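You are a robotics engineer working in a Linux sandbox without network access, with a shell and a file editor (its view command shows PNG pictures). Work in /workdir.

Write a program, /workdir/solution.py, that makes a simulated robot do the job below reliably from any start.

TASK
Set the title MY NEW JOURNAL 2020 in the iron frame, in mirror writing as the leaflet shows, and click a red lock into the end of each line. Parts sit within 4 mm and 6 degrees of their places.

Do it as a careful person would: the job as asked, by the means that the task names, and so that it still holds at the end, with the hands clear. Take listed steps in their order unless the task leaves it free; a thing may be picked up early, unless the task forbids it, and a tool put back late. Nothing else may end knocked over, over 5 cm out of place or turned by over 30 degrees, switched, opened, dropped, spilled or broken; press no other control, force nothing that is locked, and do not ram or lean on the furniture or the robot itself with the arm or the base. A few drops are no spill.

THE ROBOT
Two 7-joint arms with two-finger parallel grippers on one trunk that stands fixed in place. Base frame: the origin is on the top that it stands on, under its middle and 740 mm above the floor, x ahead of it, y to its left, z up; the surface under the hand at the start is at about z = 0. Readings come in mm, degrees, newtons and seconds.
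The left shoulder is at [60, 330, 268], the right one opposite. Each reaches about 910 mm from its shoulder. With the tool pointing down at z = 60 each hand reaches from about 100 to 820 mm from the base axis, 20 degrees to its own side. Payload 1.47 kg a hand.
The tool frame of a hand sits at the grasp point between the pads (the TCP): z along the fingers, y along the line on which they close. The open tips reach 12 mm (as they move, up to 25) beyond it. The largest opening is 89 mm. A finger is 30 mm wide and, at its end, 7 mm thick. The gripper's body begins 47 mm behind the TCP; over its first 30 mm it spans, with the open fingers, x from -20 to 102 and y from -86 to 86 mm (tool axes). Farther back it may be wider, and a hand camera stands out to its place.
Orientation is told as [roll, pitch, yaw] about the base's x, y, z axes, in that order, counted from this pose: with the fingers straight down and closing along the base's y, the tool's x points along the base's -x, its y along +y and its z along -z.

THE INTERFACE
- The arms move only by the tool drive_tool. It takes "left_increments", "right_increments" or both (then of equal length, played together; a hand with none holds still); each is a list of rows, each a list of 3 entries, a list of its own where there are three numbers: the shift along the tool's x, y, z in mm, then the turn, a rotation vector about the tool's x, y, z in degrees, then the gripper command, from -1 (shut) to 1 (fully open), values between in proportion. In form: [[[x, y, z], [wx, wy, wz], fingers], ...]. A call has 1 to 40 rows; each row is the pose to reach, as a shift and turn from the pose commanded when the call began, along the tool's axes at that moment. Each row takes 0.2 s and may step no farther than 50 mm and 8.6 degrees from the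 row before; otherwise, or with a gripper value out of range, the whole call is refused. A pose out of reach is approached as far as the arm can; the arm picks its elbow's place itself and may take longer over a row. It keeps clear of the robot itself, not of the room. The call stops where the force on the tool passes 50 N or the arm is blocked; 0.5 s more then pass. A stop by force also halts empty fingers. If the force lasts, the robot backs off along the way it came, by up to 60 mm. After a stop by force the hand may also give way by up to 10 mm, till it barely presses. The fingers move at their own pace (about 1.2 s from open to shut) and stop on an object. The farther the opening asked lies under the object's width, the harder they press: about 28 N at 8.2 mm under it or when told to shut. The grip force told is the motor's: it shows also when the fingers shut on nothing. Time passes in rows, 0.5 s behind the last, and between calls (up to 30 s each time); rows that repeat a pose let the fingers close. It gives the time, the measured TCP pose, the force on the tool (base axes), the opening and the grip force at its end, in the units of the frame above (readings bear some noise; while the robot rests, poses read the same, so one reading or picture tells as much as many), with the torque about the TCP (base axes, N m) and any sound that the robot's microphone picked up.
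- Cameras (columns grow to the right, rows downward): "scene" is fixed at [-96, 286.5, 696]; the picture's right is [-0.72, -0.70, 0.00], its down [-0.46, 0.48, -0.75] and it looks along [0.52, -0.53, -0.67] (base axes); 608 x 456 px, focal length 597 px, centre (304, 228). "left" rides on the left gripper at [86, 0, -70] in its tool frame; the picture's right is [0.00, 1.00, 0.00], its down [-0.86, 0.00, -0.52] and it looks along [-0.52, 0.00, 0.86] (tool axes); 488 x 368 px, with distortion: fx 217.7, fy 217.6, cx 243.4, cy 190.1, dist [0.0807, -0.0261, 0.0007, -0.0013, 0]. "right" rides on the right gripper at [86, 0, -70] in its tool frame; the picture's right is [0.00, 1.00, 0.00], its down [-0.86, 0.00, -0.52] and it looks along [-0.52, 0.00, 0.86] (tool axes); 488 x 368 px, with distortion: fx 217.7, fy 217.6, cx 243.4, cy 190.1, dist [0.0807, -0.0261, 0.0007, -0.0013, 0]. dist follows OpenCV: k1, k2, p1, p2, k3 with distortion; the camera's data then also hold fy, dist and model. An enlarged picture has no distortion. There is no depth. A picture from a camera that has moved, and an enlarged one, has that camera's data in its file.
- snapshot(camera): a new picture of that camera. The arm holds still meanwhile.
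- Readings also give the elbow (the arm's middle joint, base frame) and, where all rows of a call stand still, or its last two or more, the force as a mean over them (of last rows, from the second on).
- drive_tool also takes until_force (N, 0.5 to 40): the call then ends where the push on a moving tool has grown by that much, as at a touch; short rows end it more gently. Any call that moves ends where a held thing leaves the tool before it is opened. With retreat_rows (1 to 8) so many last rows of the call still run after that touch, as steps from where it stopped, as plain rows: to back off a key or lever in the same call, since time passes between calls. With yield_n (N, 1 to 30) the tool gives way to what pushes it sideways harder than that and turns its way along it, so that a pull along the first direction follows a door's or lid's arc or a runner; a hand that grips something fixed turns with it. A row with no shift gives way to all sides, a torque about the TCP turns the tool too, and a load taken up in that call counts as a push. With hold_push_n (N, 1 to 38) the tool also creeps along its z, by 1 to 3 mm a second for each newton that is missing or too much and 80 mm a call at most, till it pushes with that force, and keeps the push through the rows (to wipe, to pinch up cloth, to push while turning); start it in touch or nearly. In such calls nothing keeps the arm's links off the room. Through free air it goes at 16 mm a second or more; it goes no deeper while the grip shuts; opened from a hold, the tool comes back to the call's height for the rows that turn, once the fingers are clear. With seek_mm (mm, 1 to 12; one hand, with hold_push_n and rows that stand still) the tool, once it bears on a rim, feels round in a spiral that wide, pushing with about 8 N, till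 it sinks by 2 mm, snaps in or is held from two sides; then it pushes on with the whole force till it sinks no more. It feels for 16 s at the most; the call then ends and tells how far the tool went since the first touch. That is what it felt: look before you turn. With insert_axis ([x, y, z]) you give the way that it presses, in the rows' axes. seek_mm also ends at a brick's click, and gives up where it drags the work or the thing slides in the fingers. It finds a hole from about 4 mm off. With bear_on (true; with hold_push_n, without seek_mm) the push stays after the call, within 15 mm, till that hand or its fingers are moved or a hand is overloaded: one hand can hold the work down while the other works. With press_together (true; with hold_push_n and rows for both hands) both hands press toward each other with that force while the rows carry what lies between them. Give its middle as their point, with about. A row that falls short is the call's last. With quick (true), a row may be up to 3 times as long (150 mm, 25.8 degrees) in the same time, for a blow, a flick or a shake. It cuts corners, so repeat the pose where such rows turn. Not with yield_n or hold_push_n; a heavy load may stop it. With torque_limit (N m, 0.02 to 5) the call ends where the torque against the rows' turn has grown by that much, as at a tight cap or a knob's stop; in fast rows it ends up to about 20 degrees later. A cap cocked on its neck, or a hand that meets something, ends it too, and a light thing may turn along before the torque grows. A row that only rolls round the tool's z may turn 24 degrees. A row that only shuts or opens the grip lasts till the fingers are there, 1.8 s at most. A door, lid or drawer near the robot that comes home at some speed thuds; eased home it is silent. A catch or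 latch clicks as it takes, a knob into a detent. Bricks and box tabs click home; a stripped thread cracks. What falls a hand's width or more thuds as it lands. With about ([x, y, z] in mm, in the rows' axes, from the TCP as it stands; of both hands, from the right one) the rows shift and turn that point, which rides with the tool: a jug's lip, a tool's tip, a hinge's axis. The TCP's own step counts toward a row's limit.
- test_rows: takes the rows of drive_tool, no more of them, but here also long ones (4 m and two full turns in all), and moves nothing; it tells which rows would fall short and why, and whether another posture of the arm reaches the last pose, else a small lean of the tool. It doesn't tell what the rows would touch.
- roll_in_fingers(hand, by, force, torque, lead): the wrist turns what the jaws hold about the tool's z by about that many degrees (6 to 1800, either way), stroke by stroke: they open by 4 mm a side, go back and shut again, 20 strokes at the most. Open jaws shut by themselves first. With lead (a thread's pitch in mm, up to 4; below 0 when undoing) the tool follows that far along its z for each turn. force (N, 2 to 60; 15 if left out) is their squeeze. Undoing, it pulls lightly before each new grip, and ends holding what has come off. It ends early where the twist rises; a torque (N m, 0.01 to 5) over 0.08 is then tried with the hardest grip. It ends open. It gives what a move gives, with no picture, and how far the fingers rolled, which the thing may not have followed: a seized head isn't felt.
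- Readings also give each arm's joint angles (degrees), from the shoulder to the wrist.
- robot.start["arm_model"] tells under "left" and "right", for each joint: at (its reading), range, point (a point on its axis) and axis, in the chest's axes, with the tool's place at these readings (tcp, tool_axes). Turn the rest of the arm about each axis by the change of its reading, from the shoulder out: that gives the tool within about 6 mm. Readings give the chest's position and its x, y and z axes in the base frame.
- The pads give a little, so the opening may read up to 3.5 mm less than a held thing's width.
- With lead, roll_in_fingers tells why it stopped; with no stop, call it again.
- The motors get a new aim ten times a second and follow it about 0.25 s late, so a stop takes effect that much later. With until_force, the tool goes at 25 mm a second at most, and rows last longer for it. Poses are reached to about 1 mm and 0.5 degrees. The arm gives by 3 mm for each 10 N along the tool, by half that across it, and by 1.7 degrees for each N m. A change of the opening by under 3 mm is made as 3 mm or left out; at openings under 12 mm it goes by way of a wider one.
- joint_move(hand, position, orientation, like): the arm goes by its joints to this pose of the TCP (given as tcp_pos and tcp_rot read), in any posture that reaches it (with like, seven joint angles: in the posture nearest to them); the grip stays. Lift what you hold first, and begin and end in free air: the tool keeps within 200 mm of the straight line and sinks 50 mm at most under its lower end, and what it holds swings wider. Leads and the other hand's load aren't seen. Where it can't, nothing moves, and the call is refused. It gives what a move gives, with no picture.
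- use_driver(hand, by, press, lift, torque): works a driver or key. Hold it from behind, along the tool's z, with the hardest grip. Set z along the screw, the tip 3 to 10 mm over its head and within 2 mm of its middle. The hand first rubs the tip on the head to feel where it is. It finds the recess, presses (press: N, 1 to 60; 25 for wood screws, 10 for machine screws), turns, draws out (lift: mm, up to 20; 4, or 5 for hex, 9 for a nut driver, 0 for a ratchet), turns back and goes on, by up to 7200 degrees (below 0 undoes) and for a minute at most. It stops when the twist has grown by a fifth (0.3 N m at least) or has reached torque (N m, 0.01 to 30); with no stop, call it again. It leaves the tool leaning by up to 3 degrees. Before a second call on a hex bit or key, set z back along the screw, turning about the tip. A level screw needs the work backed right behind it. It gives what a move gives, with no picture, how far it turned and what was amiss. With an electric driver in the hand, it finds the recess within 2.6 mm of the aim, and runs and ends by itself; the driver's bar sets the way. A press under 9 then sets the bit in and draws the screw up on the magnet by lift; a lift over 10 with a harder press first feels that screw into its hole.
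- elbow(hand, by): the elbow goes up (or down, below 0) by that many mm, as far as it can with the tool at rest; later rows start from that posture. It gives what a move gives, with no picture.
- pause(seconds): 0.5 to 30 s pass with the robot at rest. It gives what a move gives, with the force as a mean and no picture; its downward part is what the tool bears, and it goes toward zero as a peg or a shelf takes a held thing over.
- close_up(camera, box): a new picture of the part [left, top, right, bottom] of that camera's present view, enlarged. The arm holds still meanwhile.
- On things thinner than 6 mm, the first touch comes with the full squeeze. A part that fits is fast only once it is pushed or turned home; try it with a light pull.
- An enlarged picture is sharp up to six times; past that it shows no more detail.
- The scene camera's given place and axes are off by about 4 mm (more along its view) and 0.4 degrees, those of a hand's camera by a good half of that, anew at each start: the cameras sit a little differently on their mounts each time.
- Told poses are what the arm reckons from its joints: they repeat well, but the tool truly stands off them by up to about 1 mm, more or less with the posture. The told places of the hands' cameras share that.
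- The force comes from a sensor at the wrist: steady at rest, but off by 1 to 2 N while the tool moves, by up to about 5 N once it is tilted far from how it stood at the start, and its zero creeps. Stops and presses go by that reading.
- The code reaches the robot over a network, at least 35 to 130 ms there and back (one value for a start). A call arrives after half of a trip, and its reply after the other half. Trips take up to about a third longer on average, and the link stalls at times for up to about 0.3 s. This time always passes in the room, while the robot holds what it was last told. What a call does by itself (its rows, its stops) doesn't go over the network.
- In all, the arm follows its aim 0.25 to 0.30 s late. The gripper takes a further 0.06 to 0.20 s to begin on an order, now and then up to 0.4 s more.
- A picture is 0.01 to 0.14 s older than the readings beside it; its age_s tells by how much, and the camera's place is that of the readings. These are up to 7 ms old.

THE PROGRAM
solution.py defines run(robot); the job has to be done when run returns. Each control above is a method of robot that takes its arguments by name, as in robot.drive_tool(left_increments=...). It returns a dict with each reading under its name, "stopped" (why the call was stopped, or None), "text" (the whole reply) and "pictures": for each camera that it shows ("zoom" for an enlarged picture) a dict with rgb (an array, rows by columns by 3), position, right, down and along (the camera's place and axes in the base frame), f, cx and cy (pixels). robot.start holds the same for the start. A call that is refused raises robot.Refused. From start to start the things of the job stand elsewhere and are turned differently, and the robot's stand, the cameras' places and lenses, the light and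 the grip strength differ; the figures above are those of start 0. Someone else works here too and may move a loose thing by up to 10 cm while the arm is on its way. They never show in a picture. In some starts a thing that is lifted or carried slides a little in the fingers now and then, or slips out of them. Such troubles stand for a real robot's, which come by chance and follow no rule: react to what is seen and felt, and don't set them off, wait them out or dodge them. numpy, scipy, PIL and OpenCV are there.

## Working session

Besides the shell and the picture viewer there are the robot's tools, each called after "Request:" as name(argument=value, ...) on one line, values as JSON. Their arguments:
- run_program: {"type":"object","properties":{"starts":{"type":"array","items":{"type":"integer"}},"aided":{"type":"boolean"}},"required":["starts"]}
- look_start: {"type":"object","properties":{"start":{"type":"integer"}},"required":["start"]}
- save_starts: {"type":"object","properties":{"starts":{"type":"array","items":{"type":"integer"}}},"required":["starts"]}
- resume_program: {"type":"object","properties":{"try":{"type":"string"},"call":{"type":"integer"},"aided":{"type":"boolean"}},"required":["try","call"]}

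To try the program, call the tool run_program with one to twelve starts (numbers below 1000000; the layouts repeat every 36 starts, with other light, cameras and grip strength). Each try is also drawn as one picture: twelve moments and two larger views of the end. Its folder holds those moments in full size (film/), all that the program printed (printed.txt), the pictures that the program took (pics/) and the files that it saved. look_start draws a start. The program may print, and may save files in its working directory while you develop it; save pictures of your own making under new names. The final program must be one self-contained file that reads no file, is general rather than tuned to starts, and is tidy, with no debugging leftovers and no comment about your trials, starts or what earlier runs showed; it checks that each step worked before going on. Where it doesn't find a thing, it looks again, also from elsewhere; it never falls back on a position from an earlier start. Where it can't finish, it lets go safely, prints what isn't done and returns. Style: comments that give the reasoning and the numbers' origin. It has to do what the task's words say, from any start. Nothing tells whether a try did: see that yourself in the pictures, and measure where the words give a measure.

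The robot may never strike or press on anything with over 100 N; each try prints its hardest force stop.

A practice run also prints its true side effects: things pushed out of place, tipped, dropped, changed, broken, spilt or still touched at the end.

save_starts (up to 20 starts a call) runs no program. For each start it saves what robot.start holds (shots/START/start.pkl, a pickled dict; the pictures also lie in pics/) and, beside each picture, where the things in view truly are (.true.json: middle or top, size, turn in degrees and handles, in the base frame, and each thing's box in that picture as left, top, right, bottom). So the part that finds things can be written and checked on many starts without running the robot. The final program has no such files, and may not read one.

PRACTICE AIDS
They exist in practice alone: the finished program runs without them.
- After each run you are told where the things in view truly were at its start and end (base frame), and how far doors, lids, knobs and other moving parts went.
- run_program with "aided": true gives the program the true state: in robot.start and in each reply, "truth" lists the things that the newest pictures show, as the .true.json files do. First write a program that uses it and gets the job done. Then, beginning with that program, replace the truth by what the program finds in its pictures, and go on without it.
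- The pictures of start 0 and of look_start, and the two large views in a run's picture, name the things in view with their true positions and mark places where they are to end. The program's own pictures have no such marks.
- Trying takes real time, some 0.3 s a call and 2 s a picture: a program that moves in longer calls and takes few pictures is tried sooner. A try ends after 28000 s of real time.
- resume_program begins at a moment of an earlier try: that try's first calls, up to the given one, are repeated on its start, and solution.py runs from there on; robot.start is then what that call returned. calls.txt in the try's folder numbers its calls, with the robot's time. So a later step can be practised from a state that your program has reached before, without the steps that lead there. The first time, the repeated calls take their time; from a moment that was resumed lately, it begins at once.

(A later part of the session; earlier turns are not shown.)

View /workdir/v/a.png

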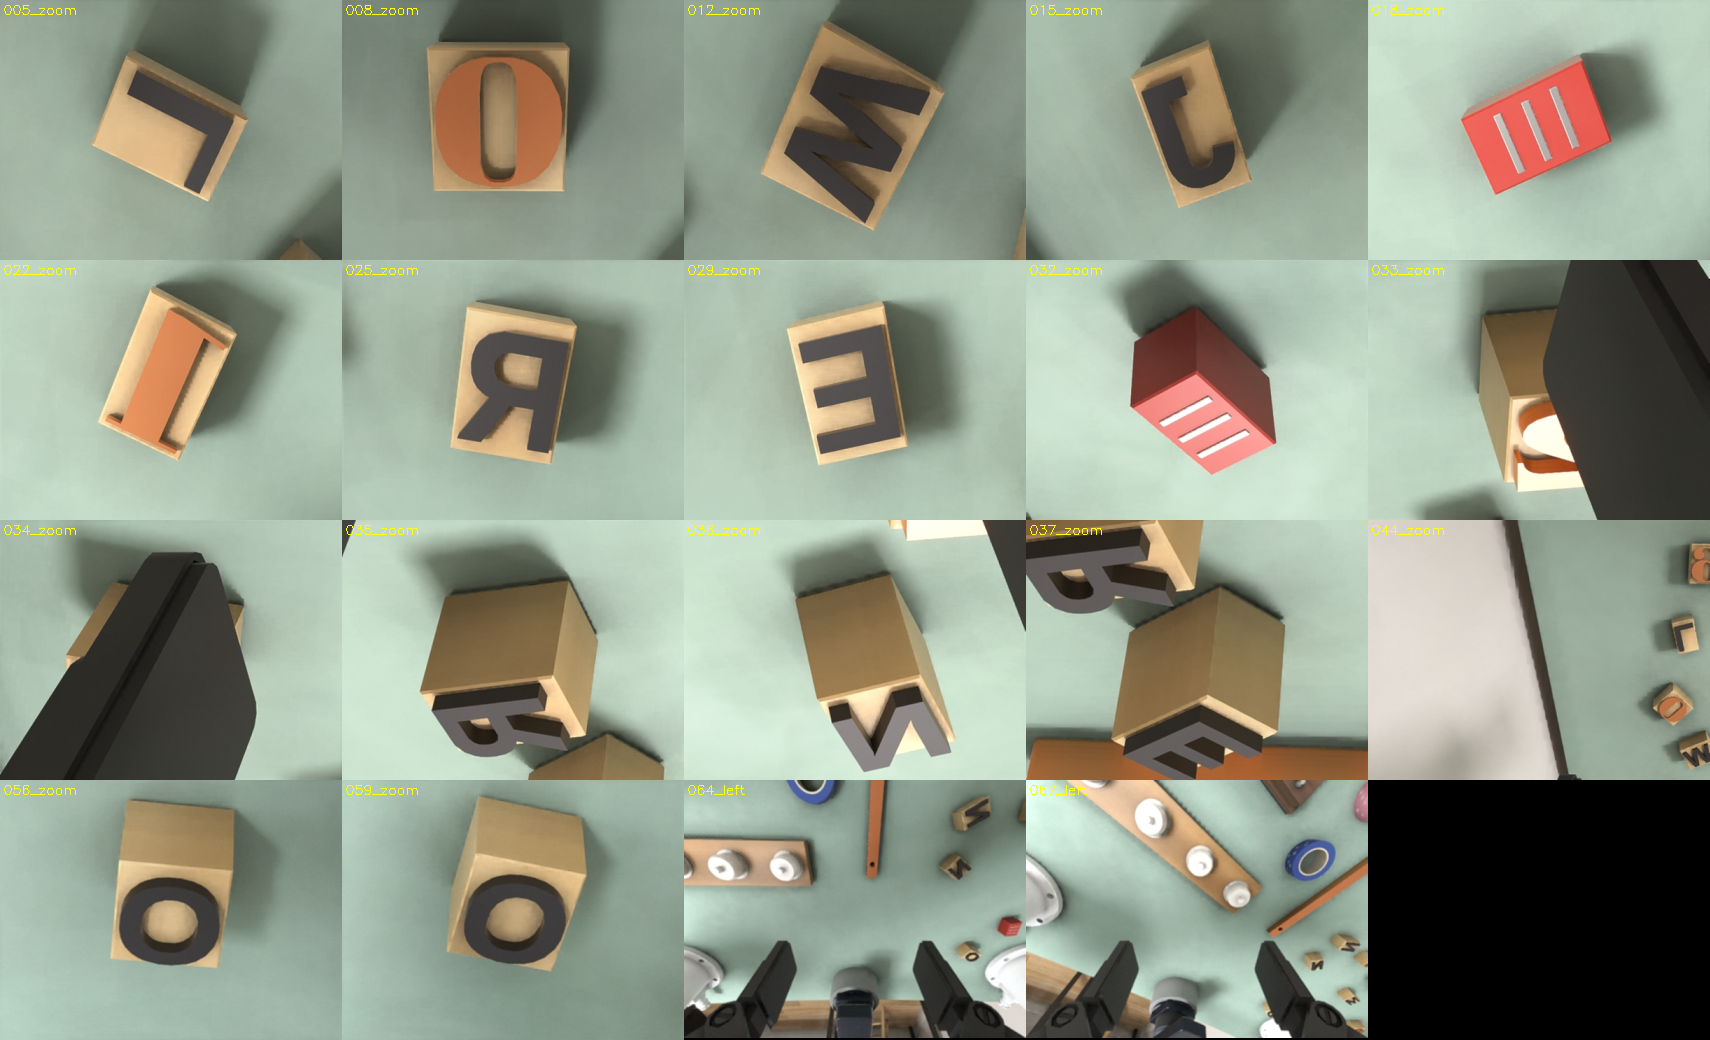

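```bash
cd /workdir; ls; ls dev runs; cat dev/cam.py dev/xlib.py dev/kin.py
```

```text
dev
pics
runs
shots
solution.py
start0
v
dev:
armfit.py
cam.py
kin.py
mont.py
xlib.py

runs:
002_start4
003_start4
004_start0
005_start4
006_start4
007_start4
008_start4
009_start5
010_start4
import numpy as np, cv2, json
def load(path):
    j=json.load(open(path[:-4]+'.json')); p={k:(np.array(v) if isinstance(v,list) else v) for k,v in j.items()}
    p['rgb']=cv2.imread(path)[:,:,::-1].copy(); return p
def proj(p,P):
    v=(np.asarray(P,float)-p['position'])@np.array([p['right'],p['down'],p['along']]).T
    x=v[...,0]/v[...,2]; y=v[...,1]/v[...,2]
    if 'dist' in p:
        k1,k2,p1,p2,k3=p['dist']; r=x*x+y*y; s=1+k1*r+k2*r*r
        x,y=x*s+2*p1*x*y+p2*(r+2*x*x),y*s+p1*(r+2*y*y)+2*p2*x*y
    return np.stack([p['f']*x+p['cx'],p.get('fy',p['f'])*y+p['cy']],-1)
def rect(p,c,yaw,half,z,res,off=-0.5):
    # picture: right = local x, up = local y
    u=np.arange(-half[0],half[0],res)+res/2; v=-(np.arange(-half[1],half[1],res)+res/2)
    U,V=np.meshgrid(u,v); a=np.radians(yaw)
    P=np.stack([c[0]+U*np.cos(a)-V*np.sin(a),c[1]+U*np.sin(a)+V*np.cos(a),np.full_like(U,z)],-1)
    m=(proj(p,P)+off).astype(np.float32)
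    return cv2.remap(p['rgb'],m[...,0],m[...,1],cv2.INTER_CUBIC)
import numpy as np, cv2, pickle, json, time
from scipy.spatial.transform import Rotation as Rot
R0=np.diag([-1.,1,-1])
def rot(rpy): return Rot.from_euler('xyz',rpy,degrees=True).as_matrix()@R0
class X:
    def __init__(s,robot):
        s.r=robot; s.st=robot.start; s.g={'left':1.,'right':1.}
    def pose(s,h): return np.array(s.st[h+'_tcp_pos']),rot(s.st[h+'_tcp_rot'])
    def rows(s,h,p,rpy,g=None,step=40,turn=8):
        p0,Ra=s.pose(h); g=s.g[h] if g is None else g
        d=Ra.T@(np.array(p,float)-p0); w=Rot.from_matrix(Ra.T@rot(rpy)).as_rotvec(degrees=True)
        n=int(max(1,np.ceil(np.linalg.norm(d)/step),np.ceil(np.linalg.norm(w)/turn)))
        return [[(d*k/n).tolist(),(w*k/n).tolist(),g] for k in range(1,n+1)]
    def go(s,h,p,rpy,g=None,step=40,turn=8,hold=0,**kw):
        rows=s.rows(h,p,rpy,g,step,turn); rows+=[rows[-1]]*hold
        if g is not None: s.g[h]=g
        t=time.time()
        s.st=s.r.drive_tool(**{h+'_increments':rows},**kw)
        s.show(h,'go %s %s (%.1fs)'%(np.round(p,1),rpy,time.time()-t))
        return s.st
    def show(s,h,tag=''):
        st=s.st
        print(tag,'t',st['time_s'],st[h+'_tcp_pos'],st[h+'_tcp_rot'],'F',st[h+'_force'],'T',st[h+'_ft_torque'],'w',st[h+'_gripper_width'],st[h+'_grip_force'],'q',st[h+'_joint angles'],'stop',st['stopped'],list(st.get('pictures',{})))
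    def zoom(s,h,P,rad):
        # close-up centred on base point P covering radius rad mm
        p,Ra=s.pose(h); c=p+Ra@np.array([86,0,-70.]); 
        A=Ra@np.array([[0,1,0],[-.8552,0,-.5182],[-.5182,0,.8552]]).T
        v=A.T@(np.array(P,float)-c); u=217.7*v[:2]/v[2]+[243.4,190.1]; r=217.7*rad/v[2]
        box=[max(0,u[0]-r*1.326),max(0,u[1]-r),min(488,u[0]+r*1.326),min(368,u[1]+r)]
        t=time.time()
        z=s.r.close_up(camera=h,box=[float(b) for b in box])
        print('zoom',np.round(box),z['text'],{k:v for k,v in z['pictures']['zoom'].items() if k in('f','cx','cy')},'%.1fs'%(time.time()-t))
        return z
def rvm(a,ang): return Rot.from_rotvec(np.array(a,float)*np.radians(ang)).as_matrix()
PT=np.array([[0,0,0],[0,0,0],[0,0,293],[52.5,0,293],[-25,0,635.5],[-25,0,635.5],[-101,0,732.5],[-101,0,882.4]],float)
def fk(h,q):
    sg=-1 if h=='left' else 1
    R=np.eye(3); p=np.array([60,-330.*sg,268]); out=[]
    for j in range(7):
        out.append(p); R=R@rvm([0,0,sg] if j%2==0 else [0,1,0],q[j]); p=p+R@(PT[j+1]-PT[j])
    return p,R@np.diag([-1.,-1,1]),np.array(out)
def planar(h,p,yaw):
    sg=-1 if h=='left' else 1
    d=np.array(p,float)-[60,-330*sg,268]; az=np.degrees(np.arctan2(d[1],d[0]))
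    r=np.hypot(d[0],d[1])-76; z=d[2]+246.9
    a=np.hypot(293,52.5); b=np.hypot(342.5,77.5); D=np.hypot(r,z)
    al=np.degrees(np.arctan2(52.5,293)); be=np.degrees(np.arctan2(77.5,342.5))
    q2=np.degrees(np.arctan2(r,z)-np.arccos((a*a+D*D-b*b)/(2*a*D)))-al
    q4=180-np.degrees(np.arccos((a*a+b*b-D*D)/(2*a*b)))+al+be
    q7=(180-(yaw-az)+180)%360-180
    return [sg*az,q2,0,q4,0,180-q2-q4,sg*q7]
def jm(x,h,p,yaw,like=None):
    q=planar(h,p,yaw) if like is None else like
    t=time.time()
    try:
        x.st=x.r.joint_move(hand=h,position=[float(v) for v in p],orientation=[0,0,float(yaw)],like=[float(v) for v in q])
        x.show(h,'jm %s %s like %s (%.1fs)'%(p,yaw,np.round(q,1),time.time()-t))
    except x.r.Refused as e: print('REFUSED',p,yaw,np.round(q,1),e)
def pause(x,h,s=0.5):
    x.st=x.r.pause(seconds=s); x.show(h,'  pause')
def touch(x,h,d,f=3,step=0.5):
    p,Ra=x.pose(h); d=np.array(d,float); n=int(np.ceil(np.linalg.norm(d)/step)); dt=Ra.T@d
    x.st=x.r.drive_tool(**{h+'_increments':[[(dt*k/n).tolist(),[0,0,0],x.g[h]] for k in range(1,n+1)]},until_force=f)
    x.show(h,'touch')
import numpy as np, pickle
from scipy.spatial.transform import Rotation as Rot
d=pickle.load(open('/workdir/shots/0/start.pkl','rb'))
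for h in ('left','right'):
    m=d['arm_model'][h]
    P=np.array(m['point']); A=np.array(m['axis']); q=np.array(m['at']); tcp=np.array(m['tcp']); TA=np.array(m['tool_axes'])
    # undo the joints to get the zero posture
    for j in range(6,-1,-1):
        R=Rot.from_rotvec(-np.radians(q[j])*A[j]/np.linalg.norm(A[j])).as_matrix()
        for k in range(j+1,7):
            P[k]=P[j]+R@(P[k]-P[j]); A[k]=R@A[k]
        tcp=P[j]+R@(tcp-P[j]); TA=TA@R.T
    print(h); print(np.round(P,1)); print(np.round(A,3)); print(np.round(tcp,1)); print(np.round(TA,3))
```

View /workdir/start0/pics/000_scene.png

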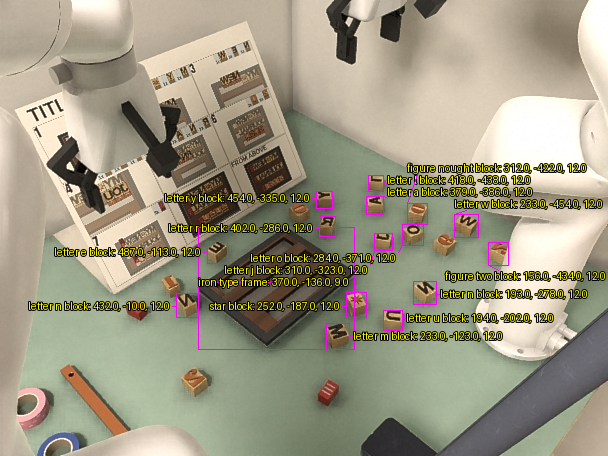

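```bash
cd /workdir; ls v | head -100; ls runs/006_start4/pics runs/004_start0/pics | tr '\n' ' '; cat dev/mont.py; cat solution.py
```

```text
a.png
b.png
big.png
leaf.png
m0.png
m1.png
runs/004_start0/pics: 000_left.json 000_left.png 000_right.json 000_right.png 000_scene.json 000_scene.png 014_right.json 014_right.png 015_zoom.json 015_zoom.png 017_right.json 017_right.png 018_zoom.json 018_zoom.png 021_right.json 021_right.png 022_zoom.json 022_zoom.png 023_zoom.json 023_zoom.png 025_zoom.json 025_zoom.png 026_scene.json 026_scene.png 027_zoom.json 027_zoom.png  runs/006_start4/pics: 000_left.json 000_left.png 000_right.json 000_right.png 000_scene.json 000_scene.png 005_zoom.json 005_zoom.png 006_zoom.json 006_zoom.png 007_zoom.json 007_zoom.png 008_zoom.json 008_zoom.png 009_zoom.json 009_zoom.png 013_zoom.json 013_zoom.png 014_zoom.json 014_zoom.png 015_zoom.json 015_zoom.png 016_zoom.json 016_zoom.png 017_zoom.json 017_zoom.png 021_zoom.json 021_zoom.png 022_zoom.json 022_zoom.png 023_zoom.json 023_zoom.png 024_zoom.json 024_zoom.png 025_zoom.json 025_zoom.png 028_zoom.json 028_zoom.png 029_zoom.json 029_zoom.png 030_zoom.json 030_zoom.png 031_zoom.json 031_zoom.png 032_zoom.json 032_zoom.png 036_zoom.json 036_zoom.png 037_zoom.json 037_zoom.png 038_zoom.json 038_zoom.png 039_zoom.json 039_zoom.png 040_zoom.json 040_zoom.png import sys, cv2, numpy as np
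def mont(files,out,cols=3,scale=1.0,label=True):
    ims=[cv2.imread(f) if isinstance(f,str) else f for f in files]
    ims=[cv2.resize(i,None,fx=scale,fy=scale,interpolation=cv2.INTER_CUBIC if scale>1 else cv2.INTER_AREA) for i in ims]
    h=max(i.shape[0] for i in ims); w=max(i.shape[1] for i in ims)
    rows=(len(ims)+cols-1)//cols
    M=np.zeros((rows*h,cols*w,3),np.uint8)
    for k,i in enumerate(ims):
        r,c=divmod(k,cols); M[r*h:r*h+i.shape[0],c*w:c*w+i.shape[1]]=i
        if label and isinstance(files[k],str): cv2.putText(M,files[k].split('/')[-1][:-4],(c*w+3,r*h+14),0,0.45,(0,255,255),1)
    cv2.imwrite(out,M)
if __name__=='__main__':
    mont(sys.argv[4:],sys.argv[1],int(sys.argv[2]),float(sys.argv[3]))
import numpy as np, cv2, pickle, json, time
from scipy.spatial.transform import Rotation as Rot
R0=np.diag([-1.,1,-1])
def rot(rpy): return Rot.from_euler('xyz',rpy,degrees=True).as_matrix()@R0
class X:
    def __init__(s,robot):
        s.r=robot; s.st=robot.start; s.g={'left':1.,'right':1.}
    def pose(s,h): return np.array(s.st[h+'_tcp_pos']),rot(s.st[h+'_tcp_rot'])
    def rows(s,h,p,rpy,g=None,step=40,turn=8):
        p0,Ra=s.pose(h); g=s.g[h] if g is None else g
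        d=Ra.T@(np.array(p,float)-p0); w=Rot.from_matrix(Ra.T@rot(rpy)).as_rotvec(degrees=True)
        n=int(max(1,np.ceil(np.linalg.norm(d)/step),np.ceil(np.linalg.norm(w)/turn)))
        return [[(d*k/n).tolist(),(w*k/n).tolist(),g] for k in range(1,n+1)]
    def go(s,h,p,rpy,g=None,step=40,turn=8,hold=0,**kw):
        rows=s.rows(h,p,rpy,g,step,turn); rows+=[rows[-1]]*hold
        if g is not None: s.g[h]=g
        t=time.time()
        s.st=s.r.drive_tool(**{h+'_increments':rows},**kw)
        s.show(h,'go %s %s (%.1fs)'%(np.round(p,1),rpy,time.time()-t))
        return s.st
    def show(s,h,tag=''):
        st=s.st
        print(tag,'t',st['time_s'],st[h+'_tcp_pos'],st[h+'_tcp_rot'],'F',st[h+'_force'],'T',st[h+'_ft_torque'],'w',st[h+'_gripper_width'],st[h+'_grip_force'],'q',st[h+'_joint angles'],'stop',st['stopped'],list(st.get('pictures',{})))
    def zoom(s,h,P,rad):
        # close-up centred on base point P covering radius rad mm
        p,Ra=s.pose(h); c=p+Ra@np.array([86,0,-70.]); 
        A=Ra@np.array([[0,1,0],[-.8552,0,-.5182],[-.5182,0,.8552]]).T
        v=A.T@(np.array(P,float)-c); u=217.7*v[:2]/v[2]+[243.4,190.1]; r=217.7*rad/v[2]
        box=[max(0,u[0]-r*1.326),max(0,u[1]-r),min(488,u[0]+r*1.326),min(368,u[1]+r)]
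        t=time.time()
        z=s.r.close_up(camera=h,box=[float(b) for b in box])
        print('zoom',np.round(box),z['text'],{k:v for k,v in z['pictures']['zoom'].items() if k in('f','cx','cy')},'%.1fs'%(time.time()-t))
        return z
def rvm(a,ang): return Rot.from_rotvec(np.array(a,float)*np.radians(ang)).as_matrix()
PT=np.array([[0,0,0],[0,0,0],[0,0,293],[52.5,0,293],[-25,0,635.5],[-25,0,635.5],[-101,0,732.5],[-101,0,882.4]],float)
def fk(h,q):
    sg=-1 if h=='left' else 1
    R=np.eye(3); p=np.array([60,-330.*sg,268]); out=[]
    for j in range(7):
        out.append(p); R=R@rvm([0,0,sg] if j%2==0 else [0,1,0],q[j]); p=p+R@(PT[j+1]-PT[j])
    return p,R@np.diag([-1.,-1,1]),np.array(out)
def planar(h,p,yaw):
    sg=-1 if h=='left' else 1
    d=np.array(p,float)-[60,-330*sg,268]; az=np.degrees(np.arctan2(d[1],d[0]))
    r=np.hypot(d[0],d[1])-76; z=d[2]+246.9
    a=np.hypot(293,52.5); b=np.hypot(342.5,77.5); D=np.hypot(r,z)
    al=np.degrees(np.arctan2(52.5,293)); be=np.degrees(np.arctan2(77.5,342.5))
    q2=np.degrees(np.arctan2(r,z)-np.arccos((a*a+D*D-b*b)/(2*a*D)))-al
    q4=180-np.degrees(np.arccos((a*a+b*b-D*D)/(2*a*b)))+al+be
    q7=(180-(yaw-az)+180)%360-180
    return [sg*az,q2,0,q4,0,180-q2-q4,sg*q7]
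def jm(x,h,p,yaw,like=None):
    q=planar(h,p,yaw) if like is None else like
    t=time.time()
    try:
        x.st=x.r.joint_move(hand=h,position=[float(v) for v in p],orientation=[0,0,float(yaw)],like=[float(v) for v in q])
        x.show(h,'jm %s %s like %s (%.1fs)'%(p,yaw,np.round(q,1),time.time()-t))
    except x.r.Refused as e: print('REFUSED',p,yaw,np.round(q,1),e)
def pause(x,h,s=0.5):
    x.st=x.r.pause(seconds=s); x.show(h,'  pause')
def touch(x,h,d,f=3,step=0.5):
    p,Ra=x.pose(h); d=np.array(d,float); n=int(np.ceil(np.linalg.norm(d)/step)); dt=Ra.T@d
    x.st=x.r.drive_tool(**{h+'_increments':[[(dt*k/n).tolist(),[0,0,0],x.g[h]] for k in range(1,n+1)]},until_force=f)
    x.show(h,'touch')
B={'M':(250,-290),'Y':(541,-693),'*':(146,-470),'N':(318,-131),'E':(424,-85),'W':(403,-587),'J':(418,-524),'O':(104,-208),'U':(473,-607),'R':(439,-143),'n':(260,-134),'A':(493,-515),'L':(284,-603),'2':(494,-345),'0':(199,-438),'z':(324,-205),'K':(393,-217),'1':(477,-216),'9':(228,-588),'o':(347,-613)}
def run(robot):
    x=X(robot); h='right'; L='left'
    jm(x,'left',[330,400,300],180)
    for n in 'LoWJK1RE':
        b=np.array(B[n],float); d=b-[60,-330]; r=np.hypot(*d); u=d/r; az=np.degrees(np.arctan2(u[1],u[0]))
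        p=b-u*62; yaw=az+180; z=90
        jm(x,h,[round(p[0]),round(p[1]),z+20],round(yaw)); pause(x,h)
        print('BLOCK',n); x.zoom(h,[b[0],b[1],17],26)
    # oblique views for the heights
    jm(x,h,[400,-270,62],95); pause(x,h)
    for n in 'Kz1RNE': print('BLOCK',n); x.zoom(h,[*B[n],12],26)
    jm(x,h,[330,-590,200],90)
    x.go(h,[330,-640,200],[0,0,0+90],g=-1)
    jm(x,h,[300,-620,220],0)
    pause(x,h); x.zoom(h,[300,-740,0],120)
    x.go(h,[300,-690,200],[-60,0,0]); pause(x,h)
    touch(x,h,[0,-50,0],f=2,step=1.5); pause(x,h)
    x.go(h,[300,-620,220],[0,0,0])
    jm(x,h,[330,-590,200],120)
    jm(x,L,[150,-130,140],-110); pause(x,L); print('BLOCK O'); x.zoom(L,[104,-208,17],26)
    jm(x,L,[118,-148,120],-103); pause(x,L); print('BLOCK O'); x.zoom(L,[104,-208,17],26)
    jm(x,L,[250,0,200],-110)
    jm(x,L,[230,0,150],180); pause(x,L); robot.snapshot(camera=L)
    jm(x,L,[230,130,150],-140); pause(x,L); robot.snapshot(camera=L)
```

```bash
cd /workdir; python3 dev/mont.py v/a.png 3 1 runs/010_start4/pics/0{05,08,12,15,18,22,25,29,32,35,36,37}_zoom.png; python3 dev/mont.py v/b.png 3 1 runs/006_start4/pics/0{05,06,07,13,14,15,21,28,36}_zoom.png
```

```text
(no output)
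```

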